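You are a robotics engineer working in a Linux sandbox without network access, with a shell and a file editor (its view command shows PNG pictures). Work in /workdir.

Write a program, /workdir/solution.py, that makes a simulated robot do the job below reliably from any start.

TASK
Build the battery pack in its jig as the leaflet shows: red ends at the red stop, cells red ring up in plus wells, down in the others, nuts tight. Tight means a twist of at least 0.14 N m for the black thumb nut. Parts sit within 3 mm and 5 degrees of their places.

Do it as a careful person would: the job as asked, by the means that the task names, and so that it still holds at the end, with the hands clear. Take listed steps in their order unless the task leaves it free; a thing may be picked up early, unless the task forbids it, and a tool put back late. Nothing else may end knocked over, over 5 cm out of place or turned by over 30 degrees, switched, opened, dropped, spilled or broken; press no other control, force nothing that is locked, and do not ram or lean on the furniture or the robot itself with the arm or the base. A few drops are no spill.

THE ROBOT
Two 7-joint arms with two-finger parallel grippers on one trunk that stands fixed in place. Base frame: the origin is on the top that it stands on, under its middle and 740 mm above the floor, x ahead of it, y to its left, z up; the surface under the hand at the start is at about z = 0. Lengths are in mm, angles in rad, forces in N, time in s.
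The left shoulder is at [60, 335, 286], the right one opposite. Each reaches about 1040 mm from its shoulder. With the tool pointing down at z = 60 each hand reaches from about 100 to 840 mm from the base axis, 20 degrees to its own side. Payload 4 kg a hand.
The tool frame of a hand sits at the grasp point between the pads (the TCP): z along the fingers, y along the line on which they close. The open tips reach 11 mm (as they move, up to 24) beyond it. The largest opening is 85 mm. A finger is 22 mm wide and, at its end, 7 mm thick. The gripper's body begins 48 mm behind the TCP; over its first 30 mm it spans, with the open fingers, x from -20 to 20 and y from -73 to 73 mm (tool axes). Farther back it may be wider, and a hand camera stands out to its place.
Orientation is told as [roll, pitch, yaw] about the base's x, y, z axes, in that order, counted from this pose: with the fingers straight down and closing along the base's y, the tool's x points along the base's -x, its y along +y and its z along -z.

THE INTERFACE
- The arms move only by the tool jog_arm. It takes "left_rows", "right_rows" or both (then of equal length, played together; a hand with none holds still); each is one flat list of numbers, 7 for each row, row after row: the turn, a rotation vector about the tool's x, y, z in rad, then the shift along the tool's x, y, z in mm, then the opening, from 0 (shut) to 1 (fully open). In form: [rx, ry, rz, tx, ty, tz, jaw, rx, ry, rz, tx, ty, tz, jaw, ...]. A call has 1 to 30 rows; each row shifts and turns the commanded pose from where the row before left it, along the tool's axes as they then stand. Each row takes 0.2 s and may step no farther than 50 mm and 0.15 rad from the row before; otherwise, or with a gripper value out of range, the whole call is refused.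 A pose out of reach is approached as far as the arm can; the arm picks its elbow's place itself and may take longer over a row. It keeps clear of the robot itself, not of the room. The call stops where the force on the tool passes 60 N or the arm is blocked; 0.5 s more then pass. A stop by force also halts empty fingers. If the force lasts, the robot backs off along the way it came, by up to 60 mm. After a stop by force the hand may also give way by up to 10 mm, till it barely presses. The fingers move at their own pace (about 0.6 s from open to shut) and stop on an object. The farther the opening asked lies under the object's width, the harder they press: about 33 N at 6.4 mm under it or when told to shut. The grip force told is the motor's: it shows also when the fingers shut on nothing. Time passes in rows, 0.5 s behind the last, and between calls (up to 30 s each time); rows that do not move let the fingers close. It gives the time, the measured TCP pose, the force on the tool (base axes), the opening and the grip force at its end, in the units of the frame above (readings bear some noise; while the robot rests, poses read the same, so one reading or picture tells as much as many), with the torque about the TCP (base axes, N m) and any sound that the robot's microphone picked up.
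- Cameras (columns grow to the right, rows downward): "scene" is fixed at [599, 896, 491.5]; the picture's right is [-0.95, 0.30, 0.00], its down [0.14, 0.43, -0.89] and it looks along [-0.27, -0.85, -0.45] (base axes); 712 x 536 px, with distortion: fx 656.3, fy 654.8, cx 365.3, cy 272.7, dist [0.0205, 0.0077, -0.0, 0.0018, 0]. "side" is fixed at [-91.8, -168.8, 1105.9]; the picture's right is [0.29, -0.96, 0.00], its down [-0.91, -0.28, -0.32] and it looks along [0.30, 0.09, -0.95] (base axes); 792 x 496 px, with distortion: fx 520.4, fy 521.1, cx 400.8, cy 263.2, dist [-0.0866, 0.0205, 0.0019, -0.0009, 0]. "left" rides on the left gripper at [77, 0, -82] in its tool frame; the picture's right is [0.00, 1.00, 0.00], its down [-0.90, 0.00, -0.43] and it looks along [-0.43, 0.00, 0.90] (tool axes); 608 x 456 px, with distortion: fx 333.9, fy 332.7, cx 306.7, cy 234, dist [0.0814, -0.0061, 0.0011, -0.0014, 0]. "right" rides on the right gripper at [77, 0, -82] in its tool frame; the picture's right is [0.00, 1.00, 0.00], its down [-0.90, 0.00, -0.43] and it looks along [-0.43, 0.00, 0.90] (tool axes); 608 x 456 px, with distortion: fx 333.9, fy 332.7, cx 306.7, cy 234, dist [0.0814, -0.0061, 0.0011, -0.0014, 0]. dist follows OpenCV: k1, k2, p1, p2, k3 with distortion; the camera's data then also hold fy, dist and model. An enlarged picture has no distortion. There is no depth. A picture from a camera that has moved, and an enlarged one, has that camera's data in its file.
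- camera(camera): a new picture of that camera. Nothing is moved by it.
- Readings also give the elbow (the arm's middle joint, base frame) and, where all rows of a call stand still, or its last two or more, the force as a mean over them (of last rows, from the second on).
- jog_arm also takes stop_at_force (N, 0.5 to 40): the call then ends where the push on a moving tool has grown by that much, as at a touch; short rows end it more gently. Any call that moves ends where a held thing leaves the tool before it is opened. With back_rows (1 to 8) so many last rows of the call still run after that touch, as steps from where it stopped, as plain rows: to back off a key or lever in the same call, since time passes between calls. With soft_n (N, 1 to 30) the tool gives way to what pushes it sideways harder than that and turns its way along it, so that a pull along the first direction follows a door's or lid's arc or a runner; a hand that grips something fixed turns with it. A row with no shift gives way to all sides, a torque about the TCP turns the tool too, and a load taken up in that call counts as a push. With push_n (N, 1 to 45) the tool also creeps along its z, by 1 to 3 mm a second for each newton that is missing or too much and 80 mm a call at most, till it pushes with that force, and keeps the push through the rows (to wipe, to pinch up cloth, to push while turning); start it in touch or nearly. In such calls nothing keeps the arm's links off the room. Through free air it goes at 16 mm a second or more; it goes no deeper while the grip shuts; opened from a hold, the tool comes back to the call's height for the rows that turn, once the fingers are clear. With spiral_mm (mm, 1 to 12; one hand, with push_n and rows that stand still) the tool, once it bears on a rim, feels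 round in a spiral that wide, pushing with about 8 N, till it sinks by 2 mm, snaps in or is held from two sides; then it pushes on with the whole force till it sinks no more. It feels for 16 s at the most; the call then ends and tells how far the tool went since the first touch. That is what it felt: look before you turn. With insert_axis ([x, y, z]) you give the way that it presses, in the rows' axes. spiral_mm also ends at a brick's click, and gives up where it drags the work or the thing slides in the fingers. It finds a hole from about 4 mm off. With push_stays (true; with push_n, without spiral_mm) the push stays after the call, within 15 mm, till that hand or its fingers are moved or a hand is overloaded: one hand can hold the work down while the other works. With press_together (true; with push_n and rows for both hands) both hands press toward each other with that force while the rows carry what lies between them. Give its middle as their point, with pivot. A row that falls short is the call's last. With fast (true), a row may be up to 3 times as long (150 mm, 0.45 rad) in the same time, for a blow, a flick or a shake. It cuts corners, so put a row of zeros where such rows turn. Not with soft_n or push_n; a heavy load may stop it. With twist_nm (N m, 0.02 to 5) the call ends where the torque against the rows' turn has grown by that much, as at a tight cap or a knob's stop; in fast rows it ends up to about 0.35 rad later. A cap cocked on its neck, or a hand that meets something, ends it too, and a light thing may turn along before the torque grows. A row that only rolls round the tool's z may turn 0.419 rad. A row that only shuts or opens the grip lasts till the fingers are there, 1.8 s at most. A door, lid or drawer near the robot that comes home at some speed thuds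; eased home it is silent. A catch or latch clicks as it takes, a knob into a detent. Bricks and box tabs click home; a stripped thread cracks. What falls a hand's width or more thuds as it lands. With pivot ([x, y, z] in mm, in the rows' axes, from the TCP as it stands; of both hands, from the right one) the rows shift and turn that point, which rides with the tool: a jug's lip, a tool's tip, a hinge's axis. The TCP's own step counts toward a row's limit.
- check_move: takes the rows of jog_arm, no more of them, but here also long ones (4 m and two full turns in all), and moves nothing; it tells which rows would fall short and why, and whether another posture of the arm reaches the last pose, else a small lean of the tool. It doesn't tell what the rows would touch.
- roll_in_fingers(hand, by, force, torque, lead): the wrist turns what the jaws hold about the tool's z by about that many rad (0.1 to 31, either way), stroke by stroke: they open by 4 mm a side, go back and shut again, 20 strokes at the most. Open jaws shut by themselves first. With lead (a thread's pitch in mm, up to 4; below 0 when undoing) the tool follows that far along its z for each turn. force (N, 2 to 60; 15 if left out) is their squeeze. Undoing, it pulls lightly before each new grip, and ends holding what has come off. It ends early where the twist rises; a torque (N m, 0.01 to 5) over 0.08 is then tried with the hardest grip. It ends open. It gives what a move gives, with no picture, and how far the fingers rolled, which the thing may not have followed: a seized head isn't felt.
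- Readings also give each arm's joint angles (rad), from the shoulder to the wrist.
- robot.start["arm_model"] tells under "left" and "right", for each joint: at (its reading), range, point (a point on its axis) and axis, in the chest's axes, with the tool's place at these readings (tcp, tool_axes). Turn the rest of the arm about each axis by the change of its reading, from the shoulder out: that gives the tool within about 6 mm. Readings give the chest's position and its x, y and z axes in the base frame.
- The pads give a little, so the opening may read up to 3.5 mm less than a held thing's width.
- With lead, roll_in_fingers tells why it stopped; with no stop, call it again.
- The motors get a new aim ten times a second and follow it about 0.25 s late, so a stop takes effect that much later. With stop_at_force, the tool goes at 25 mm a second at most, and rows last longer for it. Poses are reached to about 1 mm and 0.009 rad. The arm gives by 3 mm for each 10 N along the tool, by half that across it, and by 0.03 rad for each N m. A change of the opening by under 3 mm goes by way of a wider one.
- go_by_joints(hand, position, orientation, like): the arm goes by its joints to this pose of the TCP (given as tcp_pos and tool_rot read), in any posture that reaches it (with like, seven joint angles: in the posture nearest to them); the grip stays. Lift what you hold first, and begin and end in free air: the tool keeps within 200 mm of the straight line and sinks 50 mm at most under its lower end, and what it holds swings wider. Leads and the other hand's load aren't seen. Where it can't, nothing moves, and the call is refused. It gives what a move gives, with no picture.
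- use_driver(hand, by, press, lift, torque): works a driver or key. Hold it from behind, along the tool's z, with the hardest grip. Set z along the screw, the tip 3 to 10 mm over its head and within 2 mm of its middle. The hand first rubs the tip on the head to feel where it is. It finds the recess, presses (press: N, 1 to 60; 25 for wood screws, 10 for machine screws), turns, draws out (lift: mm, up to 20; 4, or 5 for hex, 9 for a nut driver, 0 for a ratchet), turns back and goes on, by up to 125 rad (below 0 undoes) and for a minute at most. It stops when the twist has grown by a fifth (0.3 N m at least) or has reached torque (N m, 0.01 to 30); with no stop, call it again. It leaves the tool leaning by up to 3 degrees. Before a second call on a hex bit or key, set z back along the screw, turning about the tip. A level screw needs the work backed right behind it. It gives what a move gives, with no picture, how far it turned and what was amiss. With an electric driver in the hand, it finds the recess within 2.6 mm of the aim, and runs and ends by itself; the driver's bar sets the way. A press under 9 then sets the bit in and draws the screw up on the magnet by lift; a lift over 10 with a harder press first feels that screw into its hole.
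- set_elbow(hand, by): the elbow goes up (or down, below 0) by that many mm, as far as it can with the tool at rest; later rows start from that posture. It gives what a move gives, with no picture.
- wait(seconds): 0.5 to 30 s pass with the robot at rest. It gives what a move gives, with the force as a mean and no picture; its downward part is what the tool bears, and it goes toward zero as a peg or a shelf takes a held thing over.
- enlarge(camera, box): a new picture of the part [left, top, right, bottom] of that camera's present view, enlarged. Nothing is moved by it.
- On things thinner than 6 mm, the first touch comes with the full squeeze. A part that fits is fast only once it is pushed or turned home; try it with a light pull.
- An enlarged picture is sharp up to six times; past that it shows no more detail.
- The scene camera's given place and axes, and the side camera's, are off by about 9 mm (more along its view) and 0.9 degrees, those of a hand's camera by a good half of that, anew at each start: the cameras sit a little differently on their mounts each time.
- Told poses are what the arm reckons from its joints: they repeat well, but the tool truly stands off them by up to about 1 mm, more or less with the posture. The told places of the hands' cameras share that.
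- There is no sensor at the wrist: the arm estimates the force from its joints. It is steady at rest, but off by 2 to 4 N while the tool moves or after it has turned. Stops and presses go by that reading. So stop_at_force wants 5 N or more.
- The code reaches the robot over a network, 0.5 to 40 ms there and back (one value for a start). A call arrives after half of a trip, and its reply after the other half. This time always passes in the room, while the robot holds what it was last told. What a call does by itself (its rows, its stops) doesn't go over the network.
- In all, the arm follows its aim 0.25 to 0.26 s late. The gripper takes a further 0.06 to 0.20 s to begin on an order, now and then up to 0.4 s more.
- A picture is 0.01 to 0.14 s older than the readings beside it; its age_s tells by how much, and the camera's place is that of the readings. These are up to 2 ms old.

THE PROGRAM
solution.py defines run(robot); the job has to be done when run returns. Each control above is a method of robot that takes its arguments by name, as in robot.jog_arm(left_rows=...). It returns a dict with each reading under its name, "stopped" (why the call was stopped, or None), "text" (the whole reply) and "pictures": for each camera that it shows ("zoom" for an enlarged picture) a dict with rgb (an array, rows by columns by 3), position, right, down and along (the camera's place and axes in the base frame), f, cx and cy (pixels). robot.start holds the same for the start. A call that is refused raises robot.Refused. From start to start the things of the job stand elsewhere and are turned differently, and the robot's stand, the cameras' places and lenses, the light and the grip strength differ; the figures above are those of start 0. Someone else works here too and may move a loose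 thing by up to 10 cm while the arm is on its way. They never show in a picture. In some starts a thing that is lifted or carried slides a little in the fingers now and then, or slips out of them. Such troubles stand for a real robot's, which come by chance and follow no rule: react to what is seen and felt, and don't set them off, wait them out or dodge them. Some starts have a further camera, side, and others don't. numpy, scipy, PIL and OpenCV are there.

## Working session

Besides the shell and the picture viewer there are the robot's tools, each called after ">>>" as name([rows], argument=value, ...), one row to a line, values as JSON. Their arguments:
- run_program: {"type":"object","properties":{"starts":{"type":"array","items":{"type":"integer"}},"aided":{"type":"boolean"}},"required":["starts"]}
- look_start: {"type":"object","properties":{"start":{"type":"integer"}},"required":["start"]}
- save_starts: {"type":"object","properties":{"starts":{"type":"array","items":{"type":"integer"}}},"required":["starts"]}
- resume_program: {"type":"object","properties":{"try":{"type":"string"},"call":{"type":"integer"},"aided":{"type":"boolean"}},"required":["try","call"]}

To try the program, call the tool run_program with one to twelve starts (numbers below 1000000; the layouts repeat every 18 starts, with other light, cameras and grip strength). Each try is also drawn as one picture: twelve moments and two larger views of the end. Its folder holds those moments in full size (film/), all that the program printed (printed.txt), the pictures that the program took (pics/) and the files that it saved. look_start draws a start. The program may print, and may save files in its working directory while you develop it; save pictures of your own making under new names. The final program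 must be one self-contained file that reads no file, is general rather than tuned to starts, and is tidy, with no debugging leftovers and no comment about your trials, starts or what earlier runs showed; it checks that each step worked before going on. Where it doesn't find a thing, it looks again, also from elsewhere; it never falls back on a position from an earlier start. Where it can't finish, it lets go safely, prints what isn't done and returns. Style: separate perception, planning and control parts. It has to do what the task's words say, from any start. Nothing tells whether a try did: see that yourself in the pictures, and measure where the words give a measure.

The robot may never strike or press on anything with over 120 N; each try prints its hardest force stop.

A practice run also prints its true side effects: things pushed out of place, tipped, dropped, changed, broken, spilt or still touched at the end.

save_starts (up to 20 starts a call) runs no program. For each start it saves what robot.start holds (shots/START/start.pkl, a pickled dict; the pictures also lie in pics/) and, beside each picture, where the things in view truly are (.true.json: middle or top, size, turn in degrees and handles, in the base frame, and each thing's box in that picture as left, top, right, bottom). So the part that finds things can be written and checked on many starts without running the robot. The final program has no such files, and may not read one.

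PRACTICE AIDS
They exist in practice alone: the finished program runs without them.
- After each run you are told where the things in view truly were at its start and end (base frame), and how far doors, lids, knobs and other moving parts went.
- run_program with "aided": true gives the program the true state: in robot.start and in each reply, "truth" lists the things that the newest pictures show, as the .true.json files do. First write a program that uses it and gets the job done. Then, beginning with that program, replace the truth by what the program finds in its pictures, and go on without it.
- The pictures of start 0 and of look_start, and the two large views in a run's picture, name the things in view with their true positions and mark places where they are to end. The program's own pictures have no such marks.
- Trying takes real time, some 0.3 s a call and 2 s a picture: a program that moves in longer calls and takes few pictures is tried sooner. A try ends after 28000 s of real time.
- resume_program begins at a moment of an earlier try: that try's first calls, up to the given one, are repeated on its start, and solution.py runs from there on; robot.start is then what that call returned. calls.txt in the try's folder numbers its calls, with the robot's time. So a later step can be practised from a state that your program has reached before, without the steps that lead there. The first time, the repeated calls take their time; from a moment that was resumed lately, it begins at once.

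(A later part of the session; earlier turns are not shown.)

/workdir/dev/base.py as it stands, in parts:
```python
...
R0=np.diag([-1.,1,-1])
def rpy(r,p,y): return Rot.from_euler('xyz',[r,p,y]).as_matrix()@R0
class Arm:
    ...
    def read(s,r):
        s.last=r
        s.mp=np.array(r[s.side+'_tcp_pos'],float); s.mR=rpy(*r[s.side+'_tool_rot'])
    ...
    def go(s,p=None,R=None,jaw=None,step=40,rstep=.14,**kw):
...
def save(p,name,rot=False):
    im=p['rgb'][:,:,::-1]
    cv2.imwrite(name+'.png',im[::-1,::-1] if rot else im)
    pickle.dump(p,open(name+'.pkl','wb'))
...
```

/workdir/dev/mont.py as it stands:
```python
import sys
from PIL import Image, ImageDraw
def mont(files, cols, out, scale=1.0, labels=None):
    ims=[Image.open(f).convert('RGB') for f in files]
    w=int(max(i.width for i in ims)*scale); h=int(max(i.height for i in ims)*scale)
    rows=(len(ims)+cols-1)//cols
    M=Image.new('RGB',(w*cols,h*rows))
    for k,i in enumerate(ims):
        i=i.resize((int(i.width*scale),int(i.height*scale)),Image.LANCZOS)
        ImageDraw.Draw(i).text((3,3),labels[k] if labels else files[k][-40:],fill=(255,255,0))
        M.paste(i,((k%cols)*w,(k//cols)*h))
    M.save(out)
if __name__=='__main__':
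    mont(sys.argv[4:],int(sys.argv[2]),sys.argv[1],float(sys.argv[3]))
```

View /workdir/tmp/m1.png

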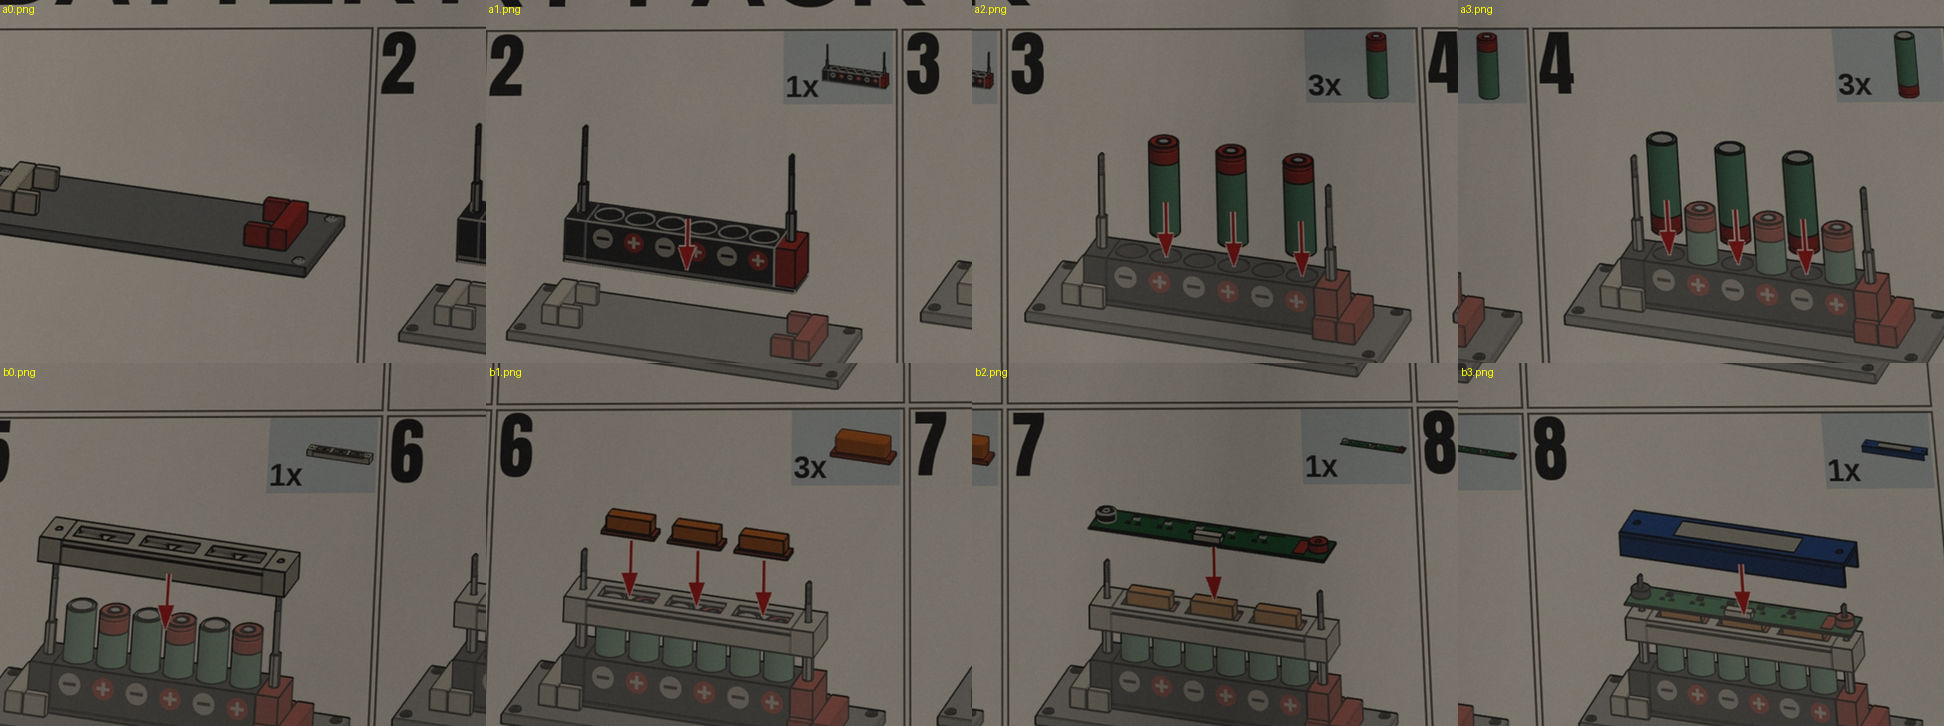

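View /workdir/tmp/m2.png

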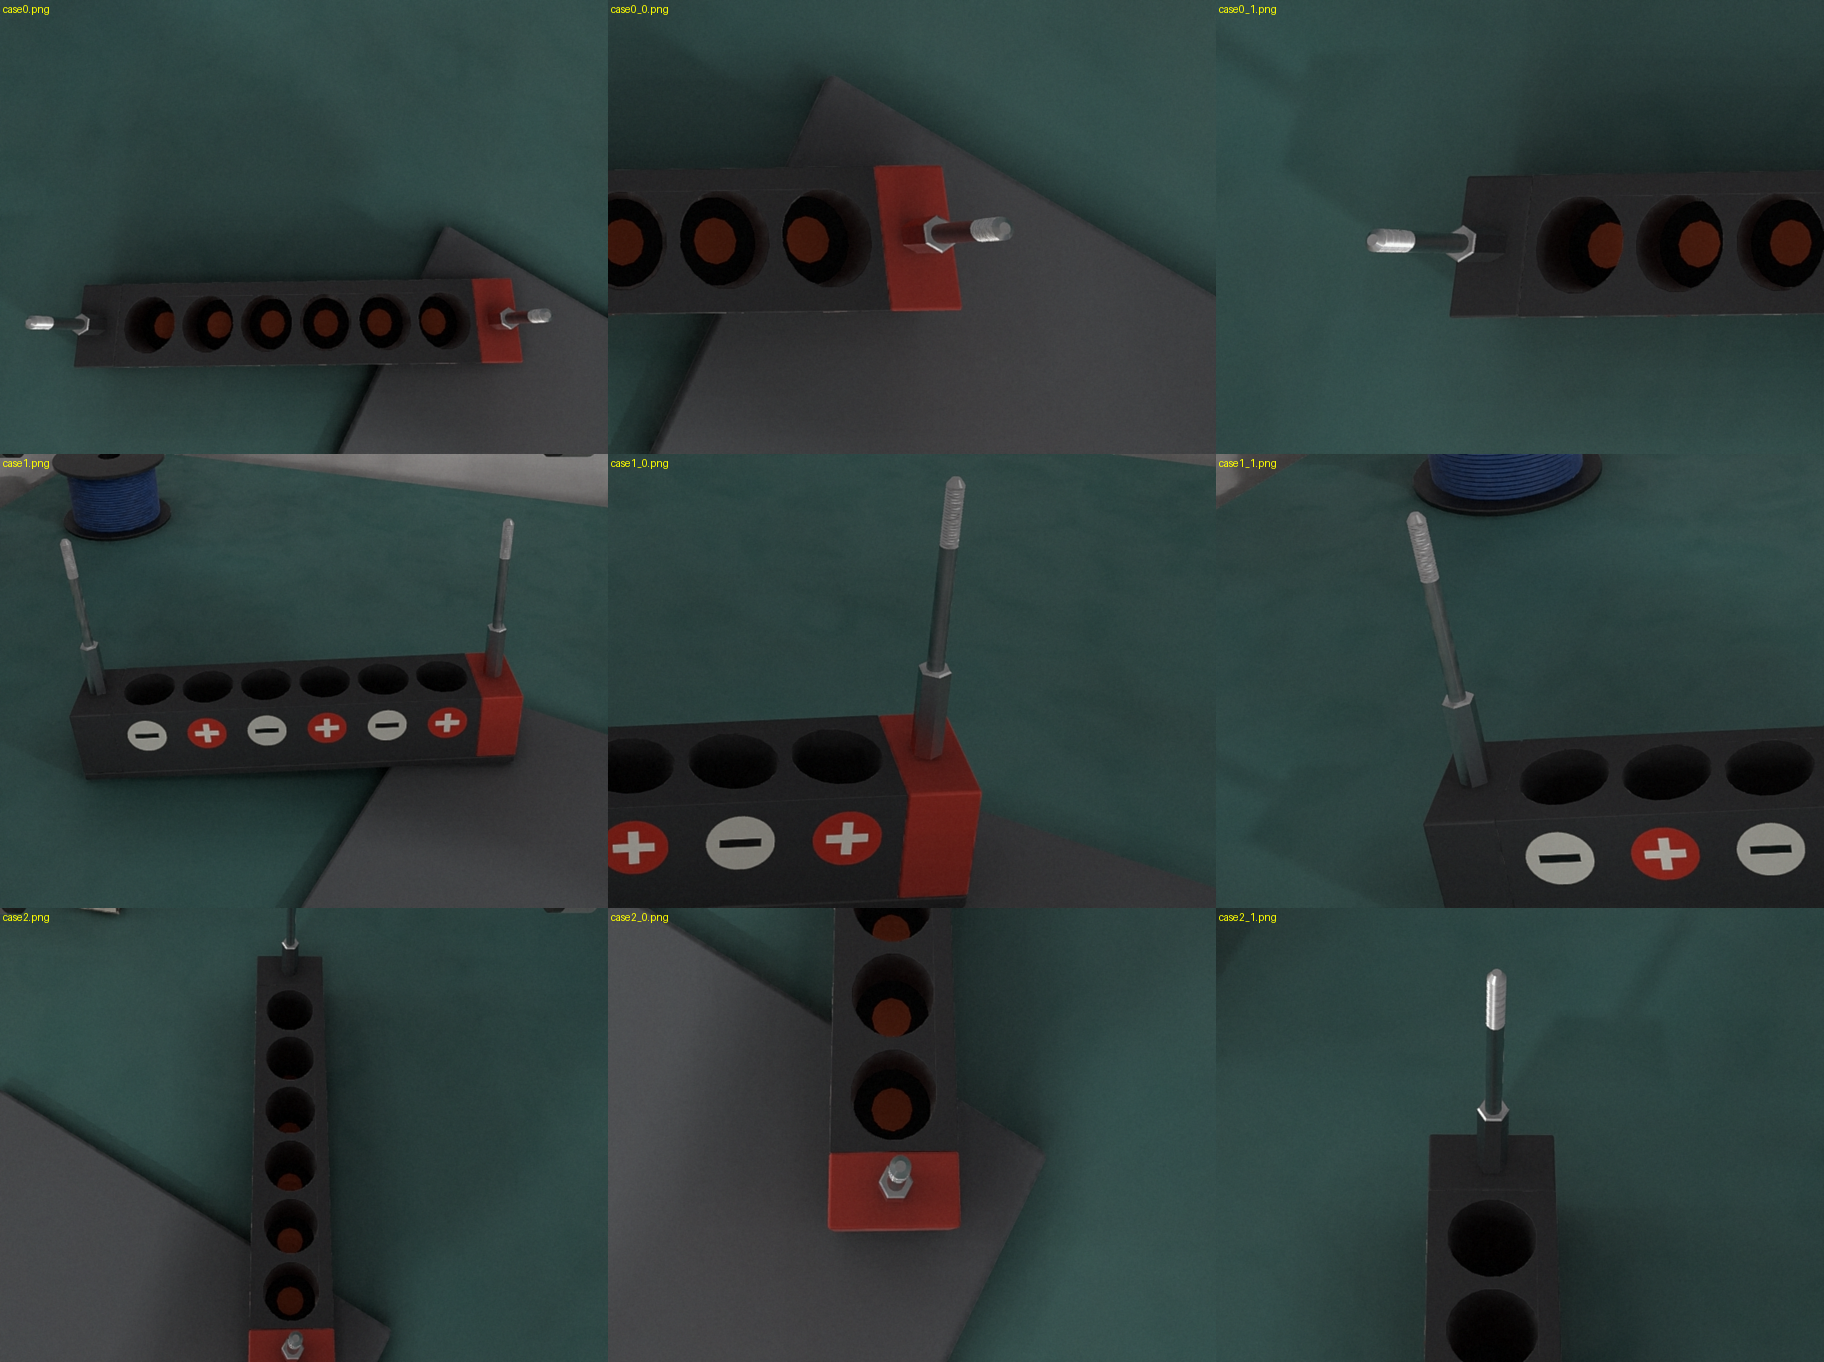

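```bash
cd /workdir/runs/003_start0; python3 ../../dev/mont.py ../../tmp/m1.png 3 1 board*.png cover*.png frame0.png;  python3 ../../dev/mont.py ../../tmp/m2.png 3 1 jig*.png link?.png
```

```text
(no output)
```

View /workdir/tmp/m1.png

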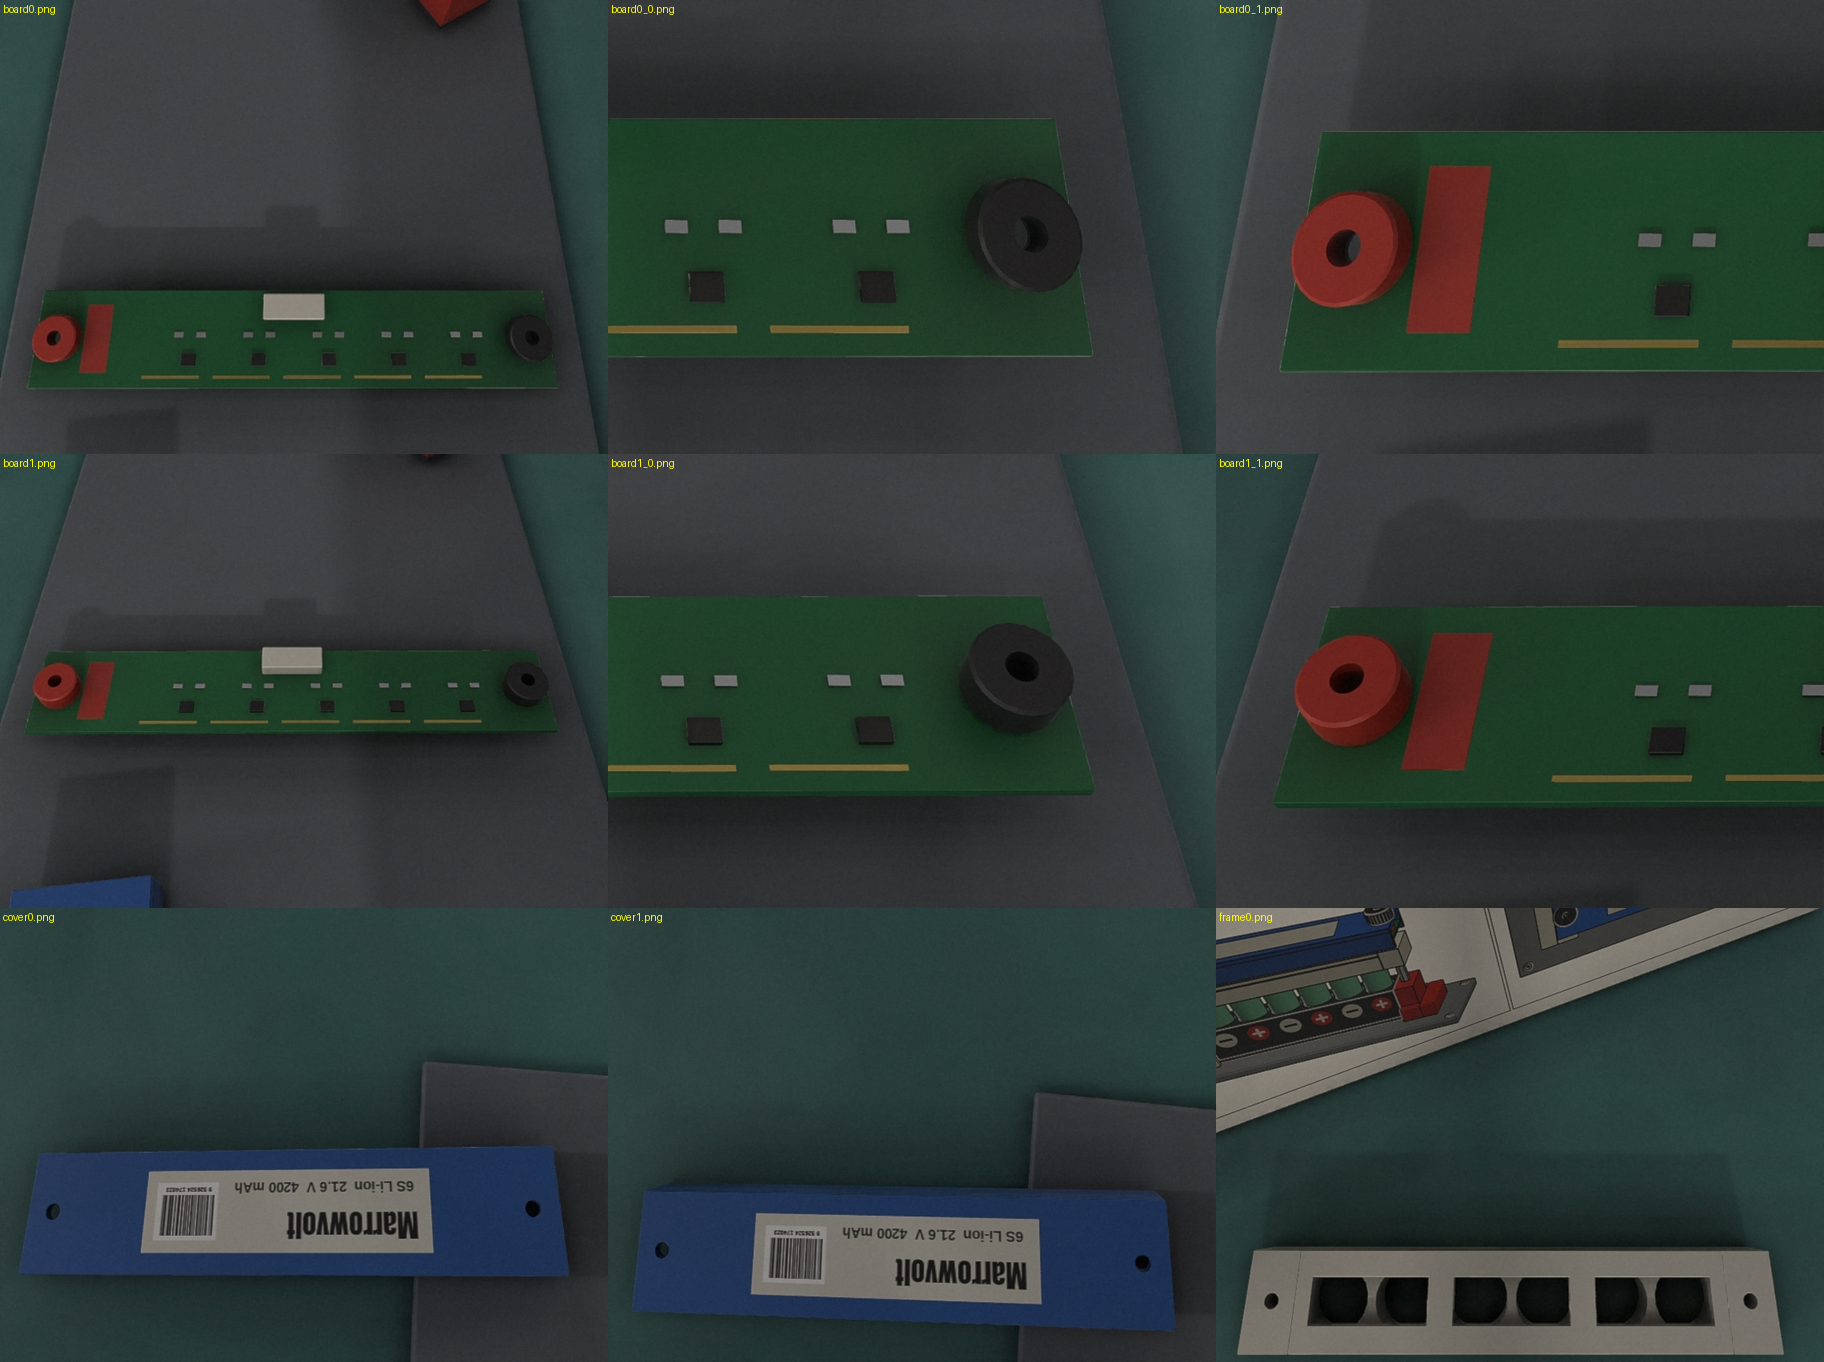

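View /workdir/tmp/m2.png

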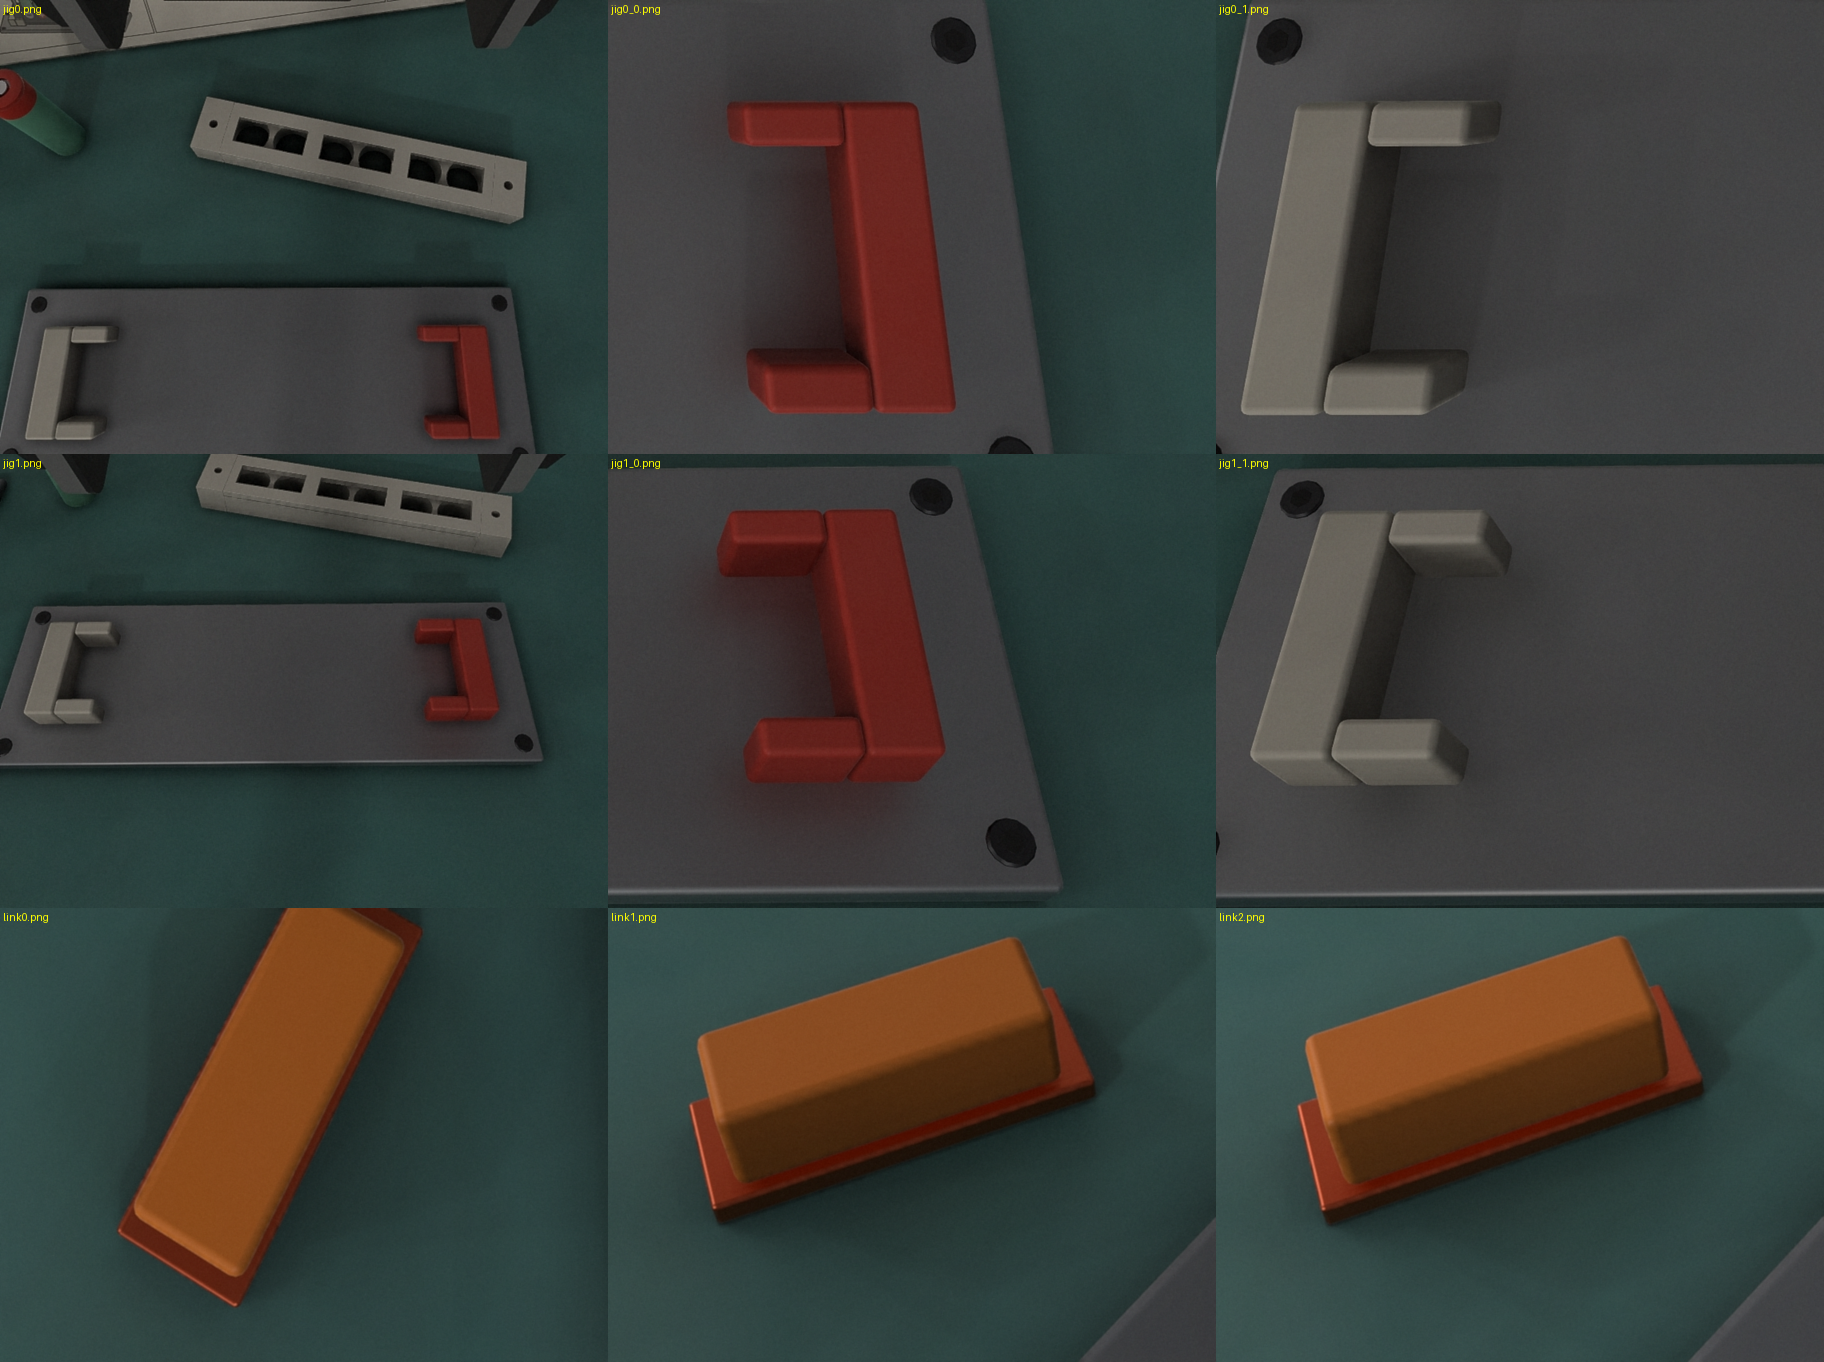

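```bash
cd /workdir; cat > dev/kin.py <<'E'
def rodr(a,t):
    K=np.array([[0,-a[2],a[1]],[a[2],0,-a[0]],[-a[1],a[0],0]])
    return np.eye(3)+math.sin(t)*K+(1-math.cos(t))*K@K
class Kin:
    def __init__(s,start,side):
        m=start['arm_model'][side]; c=np.array(start['chest position'])
        s.q0=np.array(m['at']); s.lim=np.array(m['range']); s.pt=np.array(m['point'])+c
        s.ax=np.array(m['axis']); s.ax/=np.linalg.norm(s.ax,axis=1)[:,None]
        s.tcp=np.array(m['tcp'])+c; s.R=Rot.from_matrix(np.array(m['tool_axes']).T).as_matrix()
    def fk(s,q):
        R=np.eye(3); t=np.zeros(3); P=[];A=[]
        for i in range(7):
            P.append(R@s.pt[i]+t); A.append(R@s.ax[i])
            Ri=rodr(s.ax[i],q[i]-s.q0[i]); t=t+R@(s.pt[i]-Ri@s.pt[i]); R=R@Ri
        return R@s.tcp+t,R@s.R,np.array(P),np.array(A)
    def ik(s,p,R,q):
        q=np.array(q,float)
        for it in range(100):
            pp,RR,P,A=s.fk(q); e=np.r_[(p-pp)/300,Rot.from_matrix(R@RR.T).as_rotvec(),-q[2]]
            if np.abs(e).max()<1e-5: return q
            J=np.vstack([np.cross(A,pp-P).T/300,A.T,np.eye(7)[2]])
            d=np.linalg.solve(J.T@J+1e-4*np.eye(7),J.T@e); q+=d*min(1,.3/np.abs(d).max())
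        return None
def to_rpy(R): return [float(x) for x in Rot.from_matrix(R@R0).as_euler('xyz')]
E
cat dev/base.py dev/kin.py > tmp/t.py; cat >> tmp/t.py <<'E'
np.set_printoptions(precision=3,suppress=True,linewidth=150)
for st in (0,5,11):
  d=pickle.load(open(f'shots/{st}/start.pkl','rb'))
  for side in ('left','right'):
    k=Kin(d,side); p,R,P,A=k.fk(np.zeros(7)); print(side,p,'\n',R,'\n',np.c_[P,A]) if st==0 else print(p)
    print(k.fk(d[side+'_joint angles'])[0],d[side+'_tcp_pos'])
    for yaw in (0,1.5):
        print(k.ik(np.array([450,k.pt[0,1],100]),rpy(0,0,yaw),[0,.5,0,1.5,0,1,1.5]))
E
python3 tmp/t.py
```

```text
left [  59.985  328.499 1330.48 ] 
 [[-1. -0.  0.]
 [ 0. -1.  0.]
 [ 0.  0.  1.]] 
 [[  60.     329.8    157.5      0.       0.      -1.   ]
 [  60.021  335.204  285.8      0.       1.       0.   ]
 [  60.036  341.518  496.171   -0.      -0.       1.   ]
 [  59.989  335.15   706.577    0.       1.      -0.   ]
 [  59.967  328.833  914.994    0.       0.       1.   ]
 [  59.957  328.62  1020.98     0.       1.      -0.   ]
 [  59.991  328.463 1188.48     0.       0.       1.   ]]
[423.883 178.398 338.935] [423.6, 178.1, 338.5]
[-0.004  0.487  0.     1.993  0.     0.661  3.145]
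[-0.004  0.487  0.     1.993  0.     0.661  1.645]
right [  59.924 -328.678 1330.495] 
 [[-1. -0. -0.]
 [ 0. -1.  0.]
 [-0.  0.  1.]] 
 [[  60.    -330.2    157.5      0.       0.       1.   ]
 [  59.974 -335.6    285.8      0.       1.       0.   ]
 [  60.012 -341.97   496.259   -0.      -0.      -1.   ]
 [  59.991 -335.553  706.591    0.       1.      -0.   ]
 [  59.909 -329.121  915.029    0.      -0.      -1.   ]
 [  59.902 -328.948 1020.995    0.       1.      -0.   ]
 [  59.919 -328.737 1188.495    0.      -0.      -1.   ]]
[ 437.227 -142.456  268.481] [437.3, -142.4, 268.3]
[-0.003  0.487  0.     1.994 -0.     0.661  3.145]
[-0.004  0.487  0.     1.994 -0.     0.661  4.645]
[  59.885  328.68  1330.295]
[474.23  266.113 277.763] [473.8, 266.2, 277.3]
[-0.003  0.487  0.     1.993 -0.     0.661  3.145]
[-0.003  0.487  0.     1.993 -0.     0.661  1.645]
[  59.887 -328.724 1330.333]
[536.097 -90.603 272.302] [535.6, -90.8, 272.0]
[-0.004  0.487  0.     1.993  0.     0.661  3.145]
[-0.003  0.487  0.     1.994  0.     0.661  4.645]
[  60.156  328.662 1330.457]
[543.175 -24.311 298.943] [542.9, -24.8, 298.6]
[-0.004  0.487  0.     1.994  0.     0.661  3.145]
[-0.004  0.487  0.     1.994  0.     0.661  1.645]
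[  60.195 -328.616 1330.462]
[ 385.233 -569.474  249.147] [385.0, -569.2, 248.8]
[-0.004  0.487  0.     1.994 -0.     0.661  3.145]
[-0.004  0.487  0.     1.994 -0.     0.661  4.645]
```

```bash
cd /workdir; cat dev/base.py dev/kin.py > solution.py; cat >> solution.py <<'E'
np.set_printoptions(precision=3,suppress=True,linewidth=150)
def brief(r,side):
    return ' | '.join(l for l in r['text'].split('\n') if not l.startswith(('chest','left_' if side=='right' else 'right_')))
def run(robot):
    L=Arm(robot,'left'); R=Arm(robot,'right'); K=Kin(robot.start,'left')
    def gj(p,Rm,q0):
        q=K.ik(np.array(p,float),Rm,q0); q[6]=(q[6]+np.pi)%(2*np.pi)-np.pi; t=time.time()
        try: r=robot.go_by_joints(hand='left',position=list(p),orientation=to_rpy(Rm),like=[float(x) for x in q])
        except robot.Refused as e: print('REFUSED',e); return
        print('GJ',p,q,'%.1fs'%(time.time()-t)); print(brief(r,'left')); L.read(r); L.p=np.array(p,float);L.R=Rm
        r=robot.wait(seconds=0.5);print('   ',r['left_tcp_pos'],r['left_tool_rot'],K.fk(r['left_joint angles'])[0])
    q0=[0,.5,0,1.5,0,1,1.5]
    gj([400,335,300],rpy(0,0,1.0),q0)
    gj([400,335,300],rpy(0,0,-1.0),q0)
    gj([400,335,300],rpy(0,0,-.02),q0)
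    gj([350,550,250],rpy(0,0,2.0),q0)
    gj([400,335,200],rpy(0,0,1.0),q0)
    for d in ([0.3,0,0],[0.3,0,0],[0,0.3,0],[0,0,0.3],[-1,-1,0],[0,0,0]):
        t=time.time();r=L.go(L.p+d); print(L.p,L.mp-L.p,r['left_tool_rot'],r['left_force'],r['clock'],'%.1fs'%(time.time()-t))
    for d in (.003,.003,-.006):
        t=time.time();r=L.go(None,Rot.from_rotvec([0,0,d]).as_matrix()@L.R); print(L.p,L.mp-L.p,r['left_tool_rot'],r['left_force'],r['clock'],'%.1fs'%(time.time()-t))
    rows=[0,0,.14,0,0,0,1]*20
    t=time.time();r=robot.check_move(left_rows=rows); print(r,time.time()-t)
    r=robot.check_move(left_rows=[0,0,-3,0,0,0,1]); print(r)
    r=robot.check_move(left_rows=[0,0,0,400,0,0,1]); print(r)
    t=time.time();r=robot.jog_arm(left_rows=rows); print(brief(r,'left'),r['stopped'],list(r),time.time()-t)
    r=robot.jog_arm(left_rows=[0,0,0,0,0,0,1]); print(brief(r,'left'))
    r=robot.jog_arm(left_rows=[0,0,-.1,0,0,0,1]); print(brief(r,'left'))
    gj([400,335,200],rpy(0,0,1.0),q0)
    t=time.time();r=robot.jog_arm(left_rows=[0,0,0,0,0,-10,1]*3,right_rows=[0,0,0,0,0,-10,0]*3); print(r['text'],time.time()-t)
    for j in (0.5,0.25,0,1):
        t=time.time();r=robot.jog_arm(left_rows=[0,0,0,0,0,0,j]); print(j,r['left_gripper_width'],r['left_gripper_force'],r['clock'],time.time()-t)
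        save(robot.camera(camera='left')['pictures']['left'],f'f{j}')
E
```

```text
(no output)
```

>>> run_program(starts=[0])

```text
start 0: the program ran to its end; ended at 66 s after 36 calls; force stops 0; side effects: none; picture: runs/004_start0/film.png
truly, at the start (base frame, mm): cell case middle [502.0, -379.0, 58.0], turned -161.0 degrees; white cell frame middle [473.0, -58.0, 9.0], turned 77.0 degrees; green balance board middle [291.0, -301.0, 23.0], turned 78.0 degrees; blue pack cover middle [148.0, -220.0, 14.0], turned 174.0 degrees; red-ringed cell middle [415.0, 370.0, 41.0], turned -109.0 degrees; red-ringed cell middle [415.0, 289.0, 41.0], turned 49.0 degrees; red-ringed cell middle [395.0, 200.0, 41.0], turned -90.0 degrees; red-ringed cell middle [570.0, 433.0, 35.0], turned -140.0 degrees; red-ringed cell middle [489.0, 116.0, 35.0], turned 41.0 degrees; red-ringed cell middle [494.0, 190.0, 41.0], turned 39.0 degrees; orange cell link middle [205.0, 372.0, 10.0], turned 6.0 degrees; orange cell link middle [329.0, 411.0, 7.0], turned -28.0 degrees; orange cell link middle [459.0, 414.0, 7.0], turned -158.0 degrees; black thumb nut middle [140.0, 175.0, 6.0], turned -28.0 degrees; black thumb nut middle [192.0, 28.0, 6.0], turned 50.0 degrees; leaflet middle [665.0, -18.0, 133.0], turned -81.0 degrees
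truly, at the end (base frame, mm): cell case middle [502.0, -379.0, 58.0], turned -161.0 degrees; white cell frame middle [473.0, -58.0, 9.0], turned 77.0 degrees; green balance board middle [291.0, -301.0, 23.0], turned 78.0 degrees; blue pack cover middle [148.0, -220.0, 14.0], turned 174.0 degrees; red-ringed cell middle [415.0, 370.0, 41.0], turned -109.0 degrees; red-ringed cell middle [415.0, 289.0, 41.0], turned 49.0 degrees; red-ringed cell middle [395.0, 200.0, 41.0], turned -90.0 degrees; red-ringed cell middle [570.0, 433.0, 35.0], turned -140.0 degrees; red-ringed cell middle [489.0, 116.0, 35.0], turned 41.0 degrees; red-ringed cell middle [494.0, 190.0, 41.0], turned 39.0 degrees; orange cell link middle [205.0, 372.0, 10.0], turned 6.0 degrees; orange cell link middle [329.0, 411.0, 7.0], turned -28.0 degrees; orange cell link middle [459.0, 414.0, 7.0], turned -158.0 degrees; black thumb nut middle [140.0, 175.0, 6.0], turned -28.0 degrees; black thumb nut middle [192.0, 28.0, 6.0], turned 50.0 degrees; cell holder middle [360.0, 270.0, 11.0], turned -90.0 degrees
ht_tool_rot', 'right_force', 'right_moment', 'right_gripper_width', 'right_gripper_force', 'right_joint angles', 'right_elbow', "left joints allow a turn about the tool's z of", 'chest position', 'chest axes', 'pictures'] 2.3495168685913086
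clock: 51.9 | left_tcp_pos: [397.9, 332.7, 199.6] | left_tool_rot: [0.004, 0.002, -1.369] | left_force: [-1.1, 0.4, -0.7] | left_mean force: [-0.98, 0.43, -0.78] | left_moment: [0.06, -0.05, -0.04] | left_gripper_width: 85.2 | left_gripper_force: 0.1 | left_joint angles: [-0.696, 1.405, -2.19, 1.988, 1.129, 2.047, 3.058] | left_elbow: [367.9, 606.9, 360.2] | left joints allow a turn about the tool's z of: [0.0, -6.283]
clock: 52.6 | left_tcp_pos: [397.9, 332.3, 199.3] | left_tool_rot: [0.004, 0.004, -1.277] | left_force: [-0.9, -0.1, 0.1] | left_moment: [0.04, -0.07, 0.0] | left_gripper_width: 85.2 | left_gripper_force: 0.0 | left_joint angles: [-0.733, 1.353, -2.131, 1.988, 1.117, 1.972, 3.011] | left_elbow: [353.8, 614.9, 382.0] | left joints allow a turn about the tool's z of: [0.0, -6.283]
GJ [400, 335, 200] [-0.019  0.21  -0.     2.001  0.     0.93   2.161] 3.0s
clock: 58.6 | left_tcp_pos: [399.8, 335.1, 200.6] | left_tool_rot: [-0.004, 0.004, 1.003] | left_force: [-1.1, -1.1, 2.1] | left_moment: [0.14, -0.01, -0.01] | left_gripper_width: 85.2 | left_gripper_force: 0.1 | left_joint angles: [-0.042, 0.209, -0.023, 2.0, 0.0, 0.93, 2.159] | left_elbow: [147.1, 339.0, 696.9]
    [399.7, 335.0, 200.4] [-0.004, 0.001, 1.002] [399.312 335.064 200.22 ]
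clock: 60.7
left_tcp_pos: [399.7, 334.8, 229.9]
left_tool_rot: [-0.004, 0.001, 1.002]
left_force: [1.7, -0.9, 0.3]
left_moment: [0.11, 0.46, -0.05]
left_gripper_width: 85.2
left_gripper_force: 0.2
left_joint angles: [-0.044, 0.166, -0.026, 1.943, 0.0, 1.03, 2.159]
left_elbow: [129.1, 338.2, 701.1]
right_tcp_pos: [437.2, -142.5, 298.3]
right_tool_rot: [0.002, -0.001, 0.0]
right_force: [1.1, -2.8, -0.7]
right_moment: [0.37, 0.22, 0.07]
right_gripper_width: 0.0
right_gripper_force: 23.1
right_joint angles: [-0.003, 0.351, -0.648, 1.536, 0.215, 1.325, 2.475]
right_elbow: [201.0, -337.1, 682.1]
left joints allow a turn about the tool's z of: [0.873, -5.411]
right joints allow a turn about the tool's z of: [5.934, -1.396]
chest position: [0.0, -0.2, 285.8]
chest axes: [[1.0, 0.0, 0.0], [0.0, 1.0, 0.0], [0.0, 0.0, 1.0]] 0.6633942127227783
0.5 42.4 0.0 62.3 0.8092770576477051
0.25 21.6 0.1 63.3 0.6535506248474121
0 0.0 26.6 64.2 0.8588871955871582
1 85.2 0.0 65.5 0.8955111503601074
```

```bash
cd /workdir; cat runs/004_start0/printed.txt
```

```text
GJ [400, 335, 300] [-0.019  0.096 -0.     1.782  0.     1.263  2.161] 1.1s
clock: 2.1 | left_tcp_pos: [399.7, 334.5, 300.2] | left_tool_rot: [-0.002, 0.0, 1.0] | left_force: [1.2, -1.6, 0.8] | left_moment: [0.47, 0.24, 0.11] | left_gripper_width: 85.2 | left_gripper_force: 0.0 | left_joint angles: [-0.045, 0.096, -0.03, 1.782, 0.002, 1.264, 2.157] | left_elbow: [99.9, 336.9, 704.9]
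    [399.8, 334.6, 300.0] [0.0, 0.0, 0.998] [399.478 334.424 300.148]
GJ [400, 335, 300] [-0.019  0.096 -0.     1.782  0.     1.263 -2.122] 5.4s
clock: 16.1 | left_tcp_pos: [400.0, 334.8, 299.4] | left_tool_rot: [0.005, 0.0, -1.0] | left_force: [1.1, -0.5, 1.9] | left_moment: [0.05, 0.31, -0.16] | left_gripper_width: 85.2 | left_gripper_force: 0.2 | left_joint angles: [0.007, 0.093, 0.026, 1.787, 0.0, 1.257, -2.124] | left_elbow: [99.1, 335.0, 705.2]
    [400.0, 334.8, 299.4] [0.005, 0.0, -1.0] [400.183 334.775 299.601]
GJ [400, 335, 300] [-0.019  0.096 -0.     1.782  0.     1.263 -3.102] 1.5s
clock: 20.5 | left_tcp_pos: [400.1, 335.1, 299.7] | left_tool_rot: [0.0, 0.003, -0.021] | left_force: [0.3, 1.0, 1.1] | left_moment: [-0.1, 0.25, 0.02] | left_gripper_width: 85.2 | left_gripper_force: 0.1 | left_joint angles: [0.29, 0.094, 0.34, 1.789, -0.031, 1.267, -3.061] | left_elbow: [100.8, 324.0, 704.9]
    [400.0, 335.1, 299.8] [0.0, 0.003, -0.021] [400.058 335.286 299.939]
GJ [350, 550, 250] [-0.653  0.196  0.     1.832  0.     1.113  1.795] 6.7s
clock: 36.2 | left_tcp_pos: [349.6, 550.1, 250.3] | left_tool_rot: [-0.004, 0.002, 2.004] | left_force: [1.3, 0.3, 1.7] | left_moment: [0.03, 0.35, 0.04] | left_gripper_width: 85.2 | left_gripper_force: 0.2 | left_joint angles: [-0.658, 0.194, -0.003, 1.836, -0.002, 1.11, 1.794] | left_elbow: [121.1, 383.9, 698.9]
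    [349.7, 550.0, 250.2] [-0.004, 0.002, 2.004] [349.401 549.59  249.874]
GJ [400, 335, 200] [-0.019  0.21  -0.     2.001  0.     0.93   2.161] 1.3s
clock: 39.4 | left_tcp_pos: [399.4, 334.7, 200.2] | left_tool_rot: [0.002, 0.0, 0.996] | left_force: [2.1, 0.4, 1.6] | left_moment: [0.09, 0.48, 0.1] | left_gripper_width: 85.2 | left_gripper_force: 0.0 | left_joint angles: [-0.051, 0.211, -0.038, 2.0, 0.01, 0.93, 2.15] | left_elbow: [147.0, 339.9, 697.0]
    [399.5, 334.8, 200.0] [0.002, 0.0, 0.998] [399.187 334.846 199.432]
[400.3 335.  200. ] [ 0.2 -0.3 -0.1] [0.002, 0.0, 0.998] [2.0, -0.5, 1.5] 41.1 0.4s
[400.6 335.  200. ] [-0.2 -0.3 -0.2] [0.002, 0.0, 0.998] [2.2, -0.4, 1.5] 41.8 0.4s
[400.6 335.3 200. ] [0.3 0.3 0.1] [0.002, 0.0, 0.998] [1.7, -0.9, 1.3] 42.5 1.2s
[400.6 335.3 200.3] [ 0.3  0.3 -0.3] [0.002, 0.0, 0.998] [1.6, -0.7, 1.5] 43.2 0.4s
[399.6 334.3 200.3] [ 0.6 -0.2 -0.2] [0.002, 0.0, 0.998] [1.8, -0.8, 1.3] 44.0 0.4s
[399.6 334.3 200.3] [ 0.5 -0.1 -0.4] [0.002, 0.0, 0.998] [2.0, -0.8, 1.0] 44.6 0.5s
[399.6 334.3 200.3] [ 0.5 -0.1 -0.3] [0.002, 0.0, 0.998] [2.0, -0.8, 1.0] 45.4 0.5s
[399.6 334.3 200.3] [ 0.5 -0.1 -0.3] [0.002, 0.0, 1.007] [2.3, -1.1, 0.7] 46.1 0.5s
[399.6 334.3 200.3] [ 0.5 -0.1 -0.4] [0.002, 0.0, 0.998] [2.0, -1.2, 0.5] 46.8 0.5s
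{'stopped': None, 'text': 'left hand would fall short: row 18, 19, 20 (row 18: joint 6, 7 at its end (1 is at the shoulder); short by 1.0 mm and 0.14 rad; another posture of the arm reaches the last pose)', 'left hand would fall short': 'row 18, 19, 20 (row 18: joint 6, 7 at its end (1 is at the shoulder); short by 1.0 mm and 0.14 rad; another posture of the arm reaches the last pose)', 'pictures': {}} 0.40363073348999023
{'stopped': None, 'text': 'every row is in reach', 'every row is in reach': '', 'pictures': {}}
{'stopped': None, 'text': 'every row is in reach', 'every row is in reach': '', 'pictures': {}}
clock: 51.2 | left_tcp_pos: [398.2, 333.0, 199.6] | left_tool_rot: [0.003, 0.0, -1.367] | left_force: [-1.2, 0.1, -0.7] | left_moment: [0.06, -0.11, -0.06] | left_gripper_width: 85.2 | left_gripper_force: 0.0 | left_joint angles: [-0.698, 1.407, -2.192, 1.988, 1.131, 2.047, 3.058] | left_elbow: [367.0, 608.0, 360.0] | left hand out of reach, approached as far as the arm can: row 18 (row 18: joint 6, 7 at its end (1 is at the shoulder); short by 1.0 mm and 0.14 rad) | left joints allow a turn about the tool's z of: [0.0, -6.283] None ['stopped', 'text', 'clock', 'left_tcp_pos', 'left_tool_rot', 'left_force', 'left_moment', 'left_gripper_width', 'left_gripper_force', 'left_joint angles', 'left_elbow', 'left hand out of reach, approached as far as the arm can', 'right_tcp_pos', 'right_tool_rot', 'right_force', 'right_moment', 'right_gripper_width', 'right_gripper_force', 'right_joint angles', 'right_elbow', "left joints allow a turn about the tool's z of", 'chest position', 'chest axes', 'pictures'] 2.3495168685913086
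clock: 51.9 | left_tcp_pos: [397.9, 332.7, 199.6] | left_tool_rot: [0.004, 0.002, -1.369] | left_force: [-1.1, 0.4, -0.7] | left_mean force: [-0.98, 0.43, -0.78] | left_moment: [0.06, -0.05, -0.04] | left_gripper_width: 85.2 | left_gripper_force: 0.1 | left_joint angles: [-0.696, 1.405, -2.19, 1.988, 1.129, 2.047, 3.058] | left_elbow: [367.9, 606.9, 360.2] | left joints allow a turn about the tool's z of: [0.0, -6.283]
clock: 52.6 | left_tcp_pos: [397.9, 332.3, 199.3] | left_tool_rot: [0.004, 0.004, -1.277] | left_force: [-0.9, -0.1, 0.1] | left_moment: [0.04, -0.07, 0.0] | left_gripper_width: 85.2 | left_gripper_force: 0.0 | left_joint angles: [-0.733, 1.353, -2.131, 1.988, 1.117, 1.972, 3.011] | left_elbow: [353.8, 614.9, 382.0] | left joints allow a turn about the tool's z of: [0.0, -6.283]
GJ [400, 335, 200] [-0.019  0.21  -0.     2.001  0.     0.93   2.161] 3.0s
clock: 58.6 | left_tcp_pos: [399.8, 335.1, 200.6] | left_tool_rot: [-0.004, 0.004, 1.003] | left_force: [-1.1, -1.1, 2.1] | left_moment: [0.14, -0.01, -0.01] | left_gripper_width: 85.2 | left_gripper_force: 0.1 | left_joint angles: [-0.042, 0.209, -0.023, 2.0, 0.0, 0.93, 2.159] | left_elbow: [147.1, 339.0, 696.9]
    [399.7, 335.0, 200.4] [-0.004, 0.001, 1.002] [399.312 335.064 200.22 ]
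clock: 60.7
left_tcp_pos: [399.7, 334.8, 229.9]
left_tool_rot: [-0.004, 0.001, 1.002]
left_force: [1.7, -0.9, 0.3]
left_moment: [0.11, 0.46, -0.05]
left_gripper_width: 85.2
left_gripper_force: 0.2
left_joint angles: [-0.044, 0.166, -0.026, 1.943, 0.0, 1.03, 2.159]
left_elbow: [129.1, 338.2, 701.1]
right_tcp_pos: [437.2, -142.5, 298.3]
right_tool_rot: [0.002, -0.001, 0.0]
right_force: [1.1, -2.8, -0.7]
right_moment: [0.37, 0.22, 0.07]
right_gripper_width: 0.0
right_gripper_force: 23.1
right_joint angles: [-0.003, 0.351, -0.648, 1.536, 0.215, 1.325, 2.475]
right_elbow: [201.0, -337.1, 682.1]
left joints allow a turn about the tool's z of: [0.873, -5.411]
right joints allow a turn about the tool's z of: [5.934, -1.396]
chest position: [0.0, -0.2, 285.8]
chest axes: [[1.0, 0.0, 0.0], [0.0, 1.0, 0.0], [0.0, 0.0, 1.0]] 0.6633942127227783
0.5 42.4 0.0 62.3 0.8092770576477051
0.25 21.6 0.1 63.3 0.6535506248474121
0 0.0 26.6 64.2 0.8588871955871582
1 85.2 0.0 65.5 0.8955111503601074
```

```bash
cd /workdir; python3 dev/mont.py tmp/m1.png 4 0.7 runs/004_start0/f{1,0.5,0.25,0}.png shots/{1,2,3,4,5,6,7,8,9,10,11,12,13,14,15,16}/pics/000_left.png
```

```text
(no output)
```

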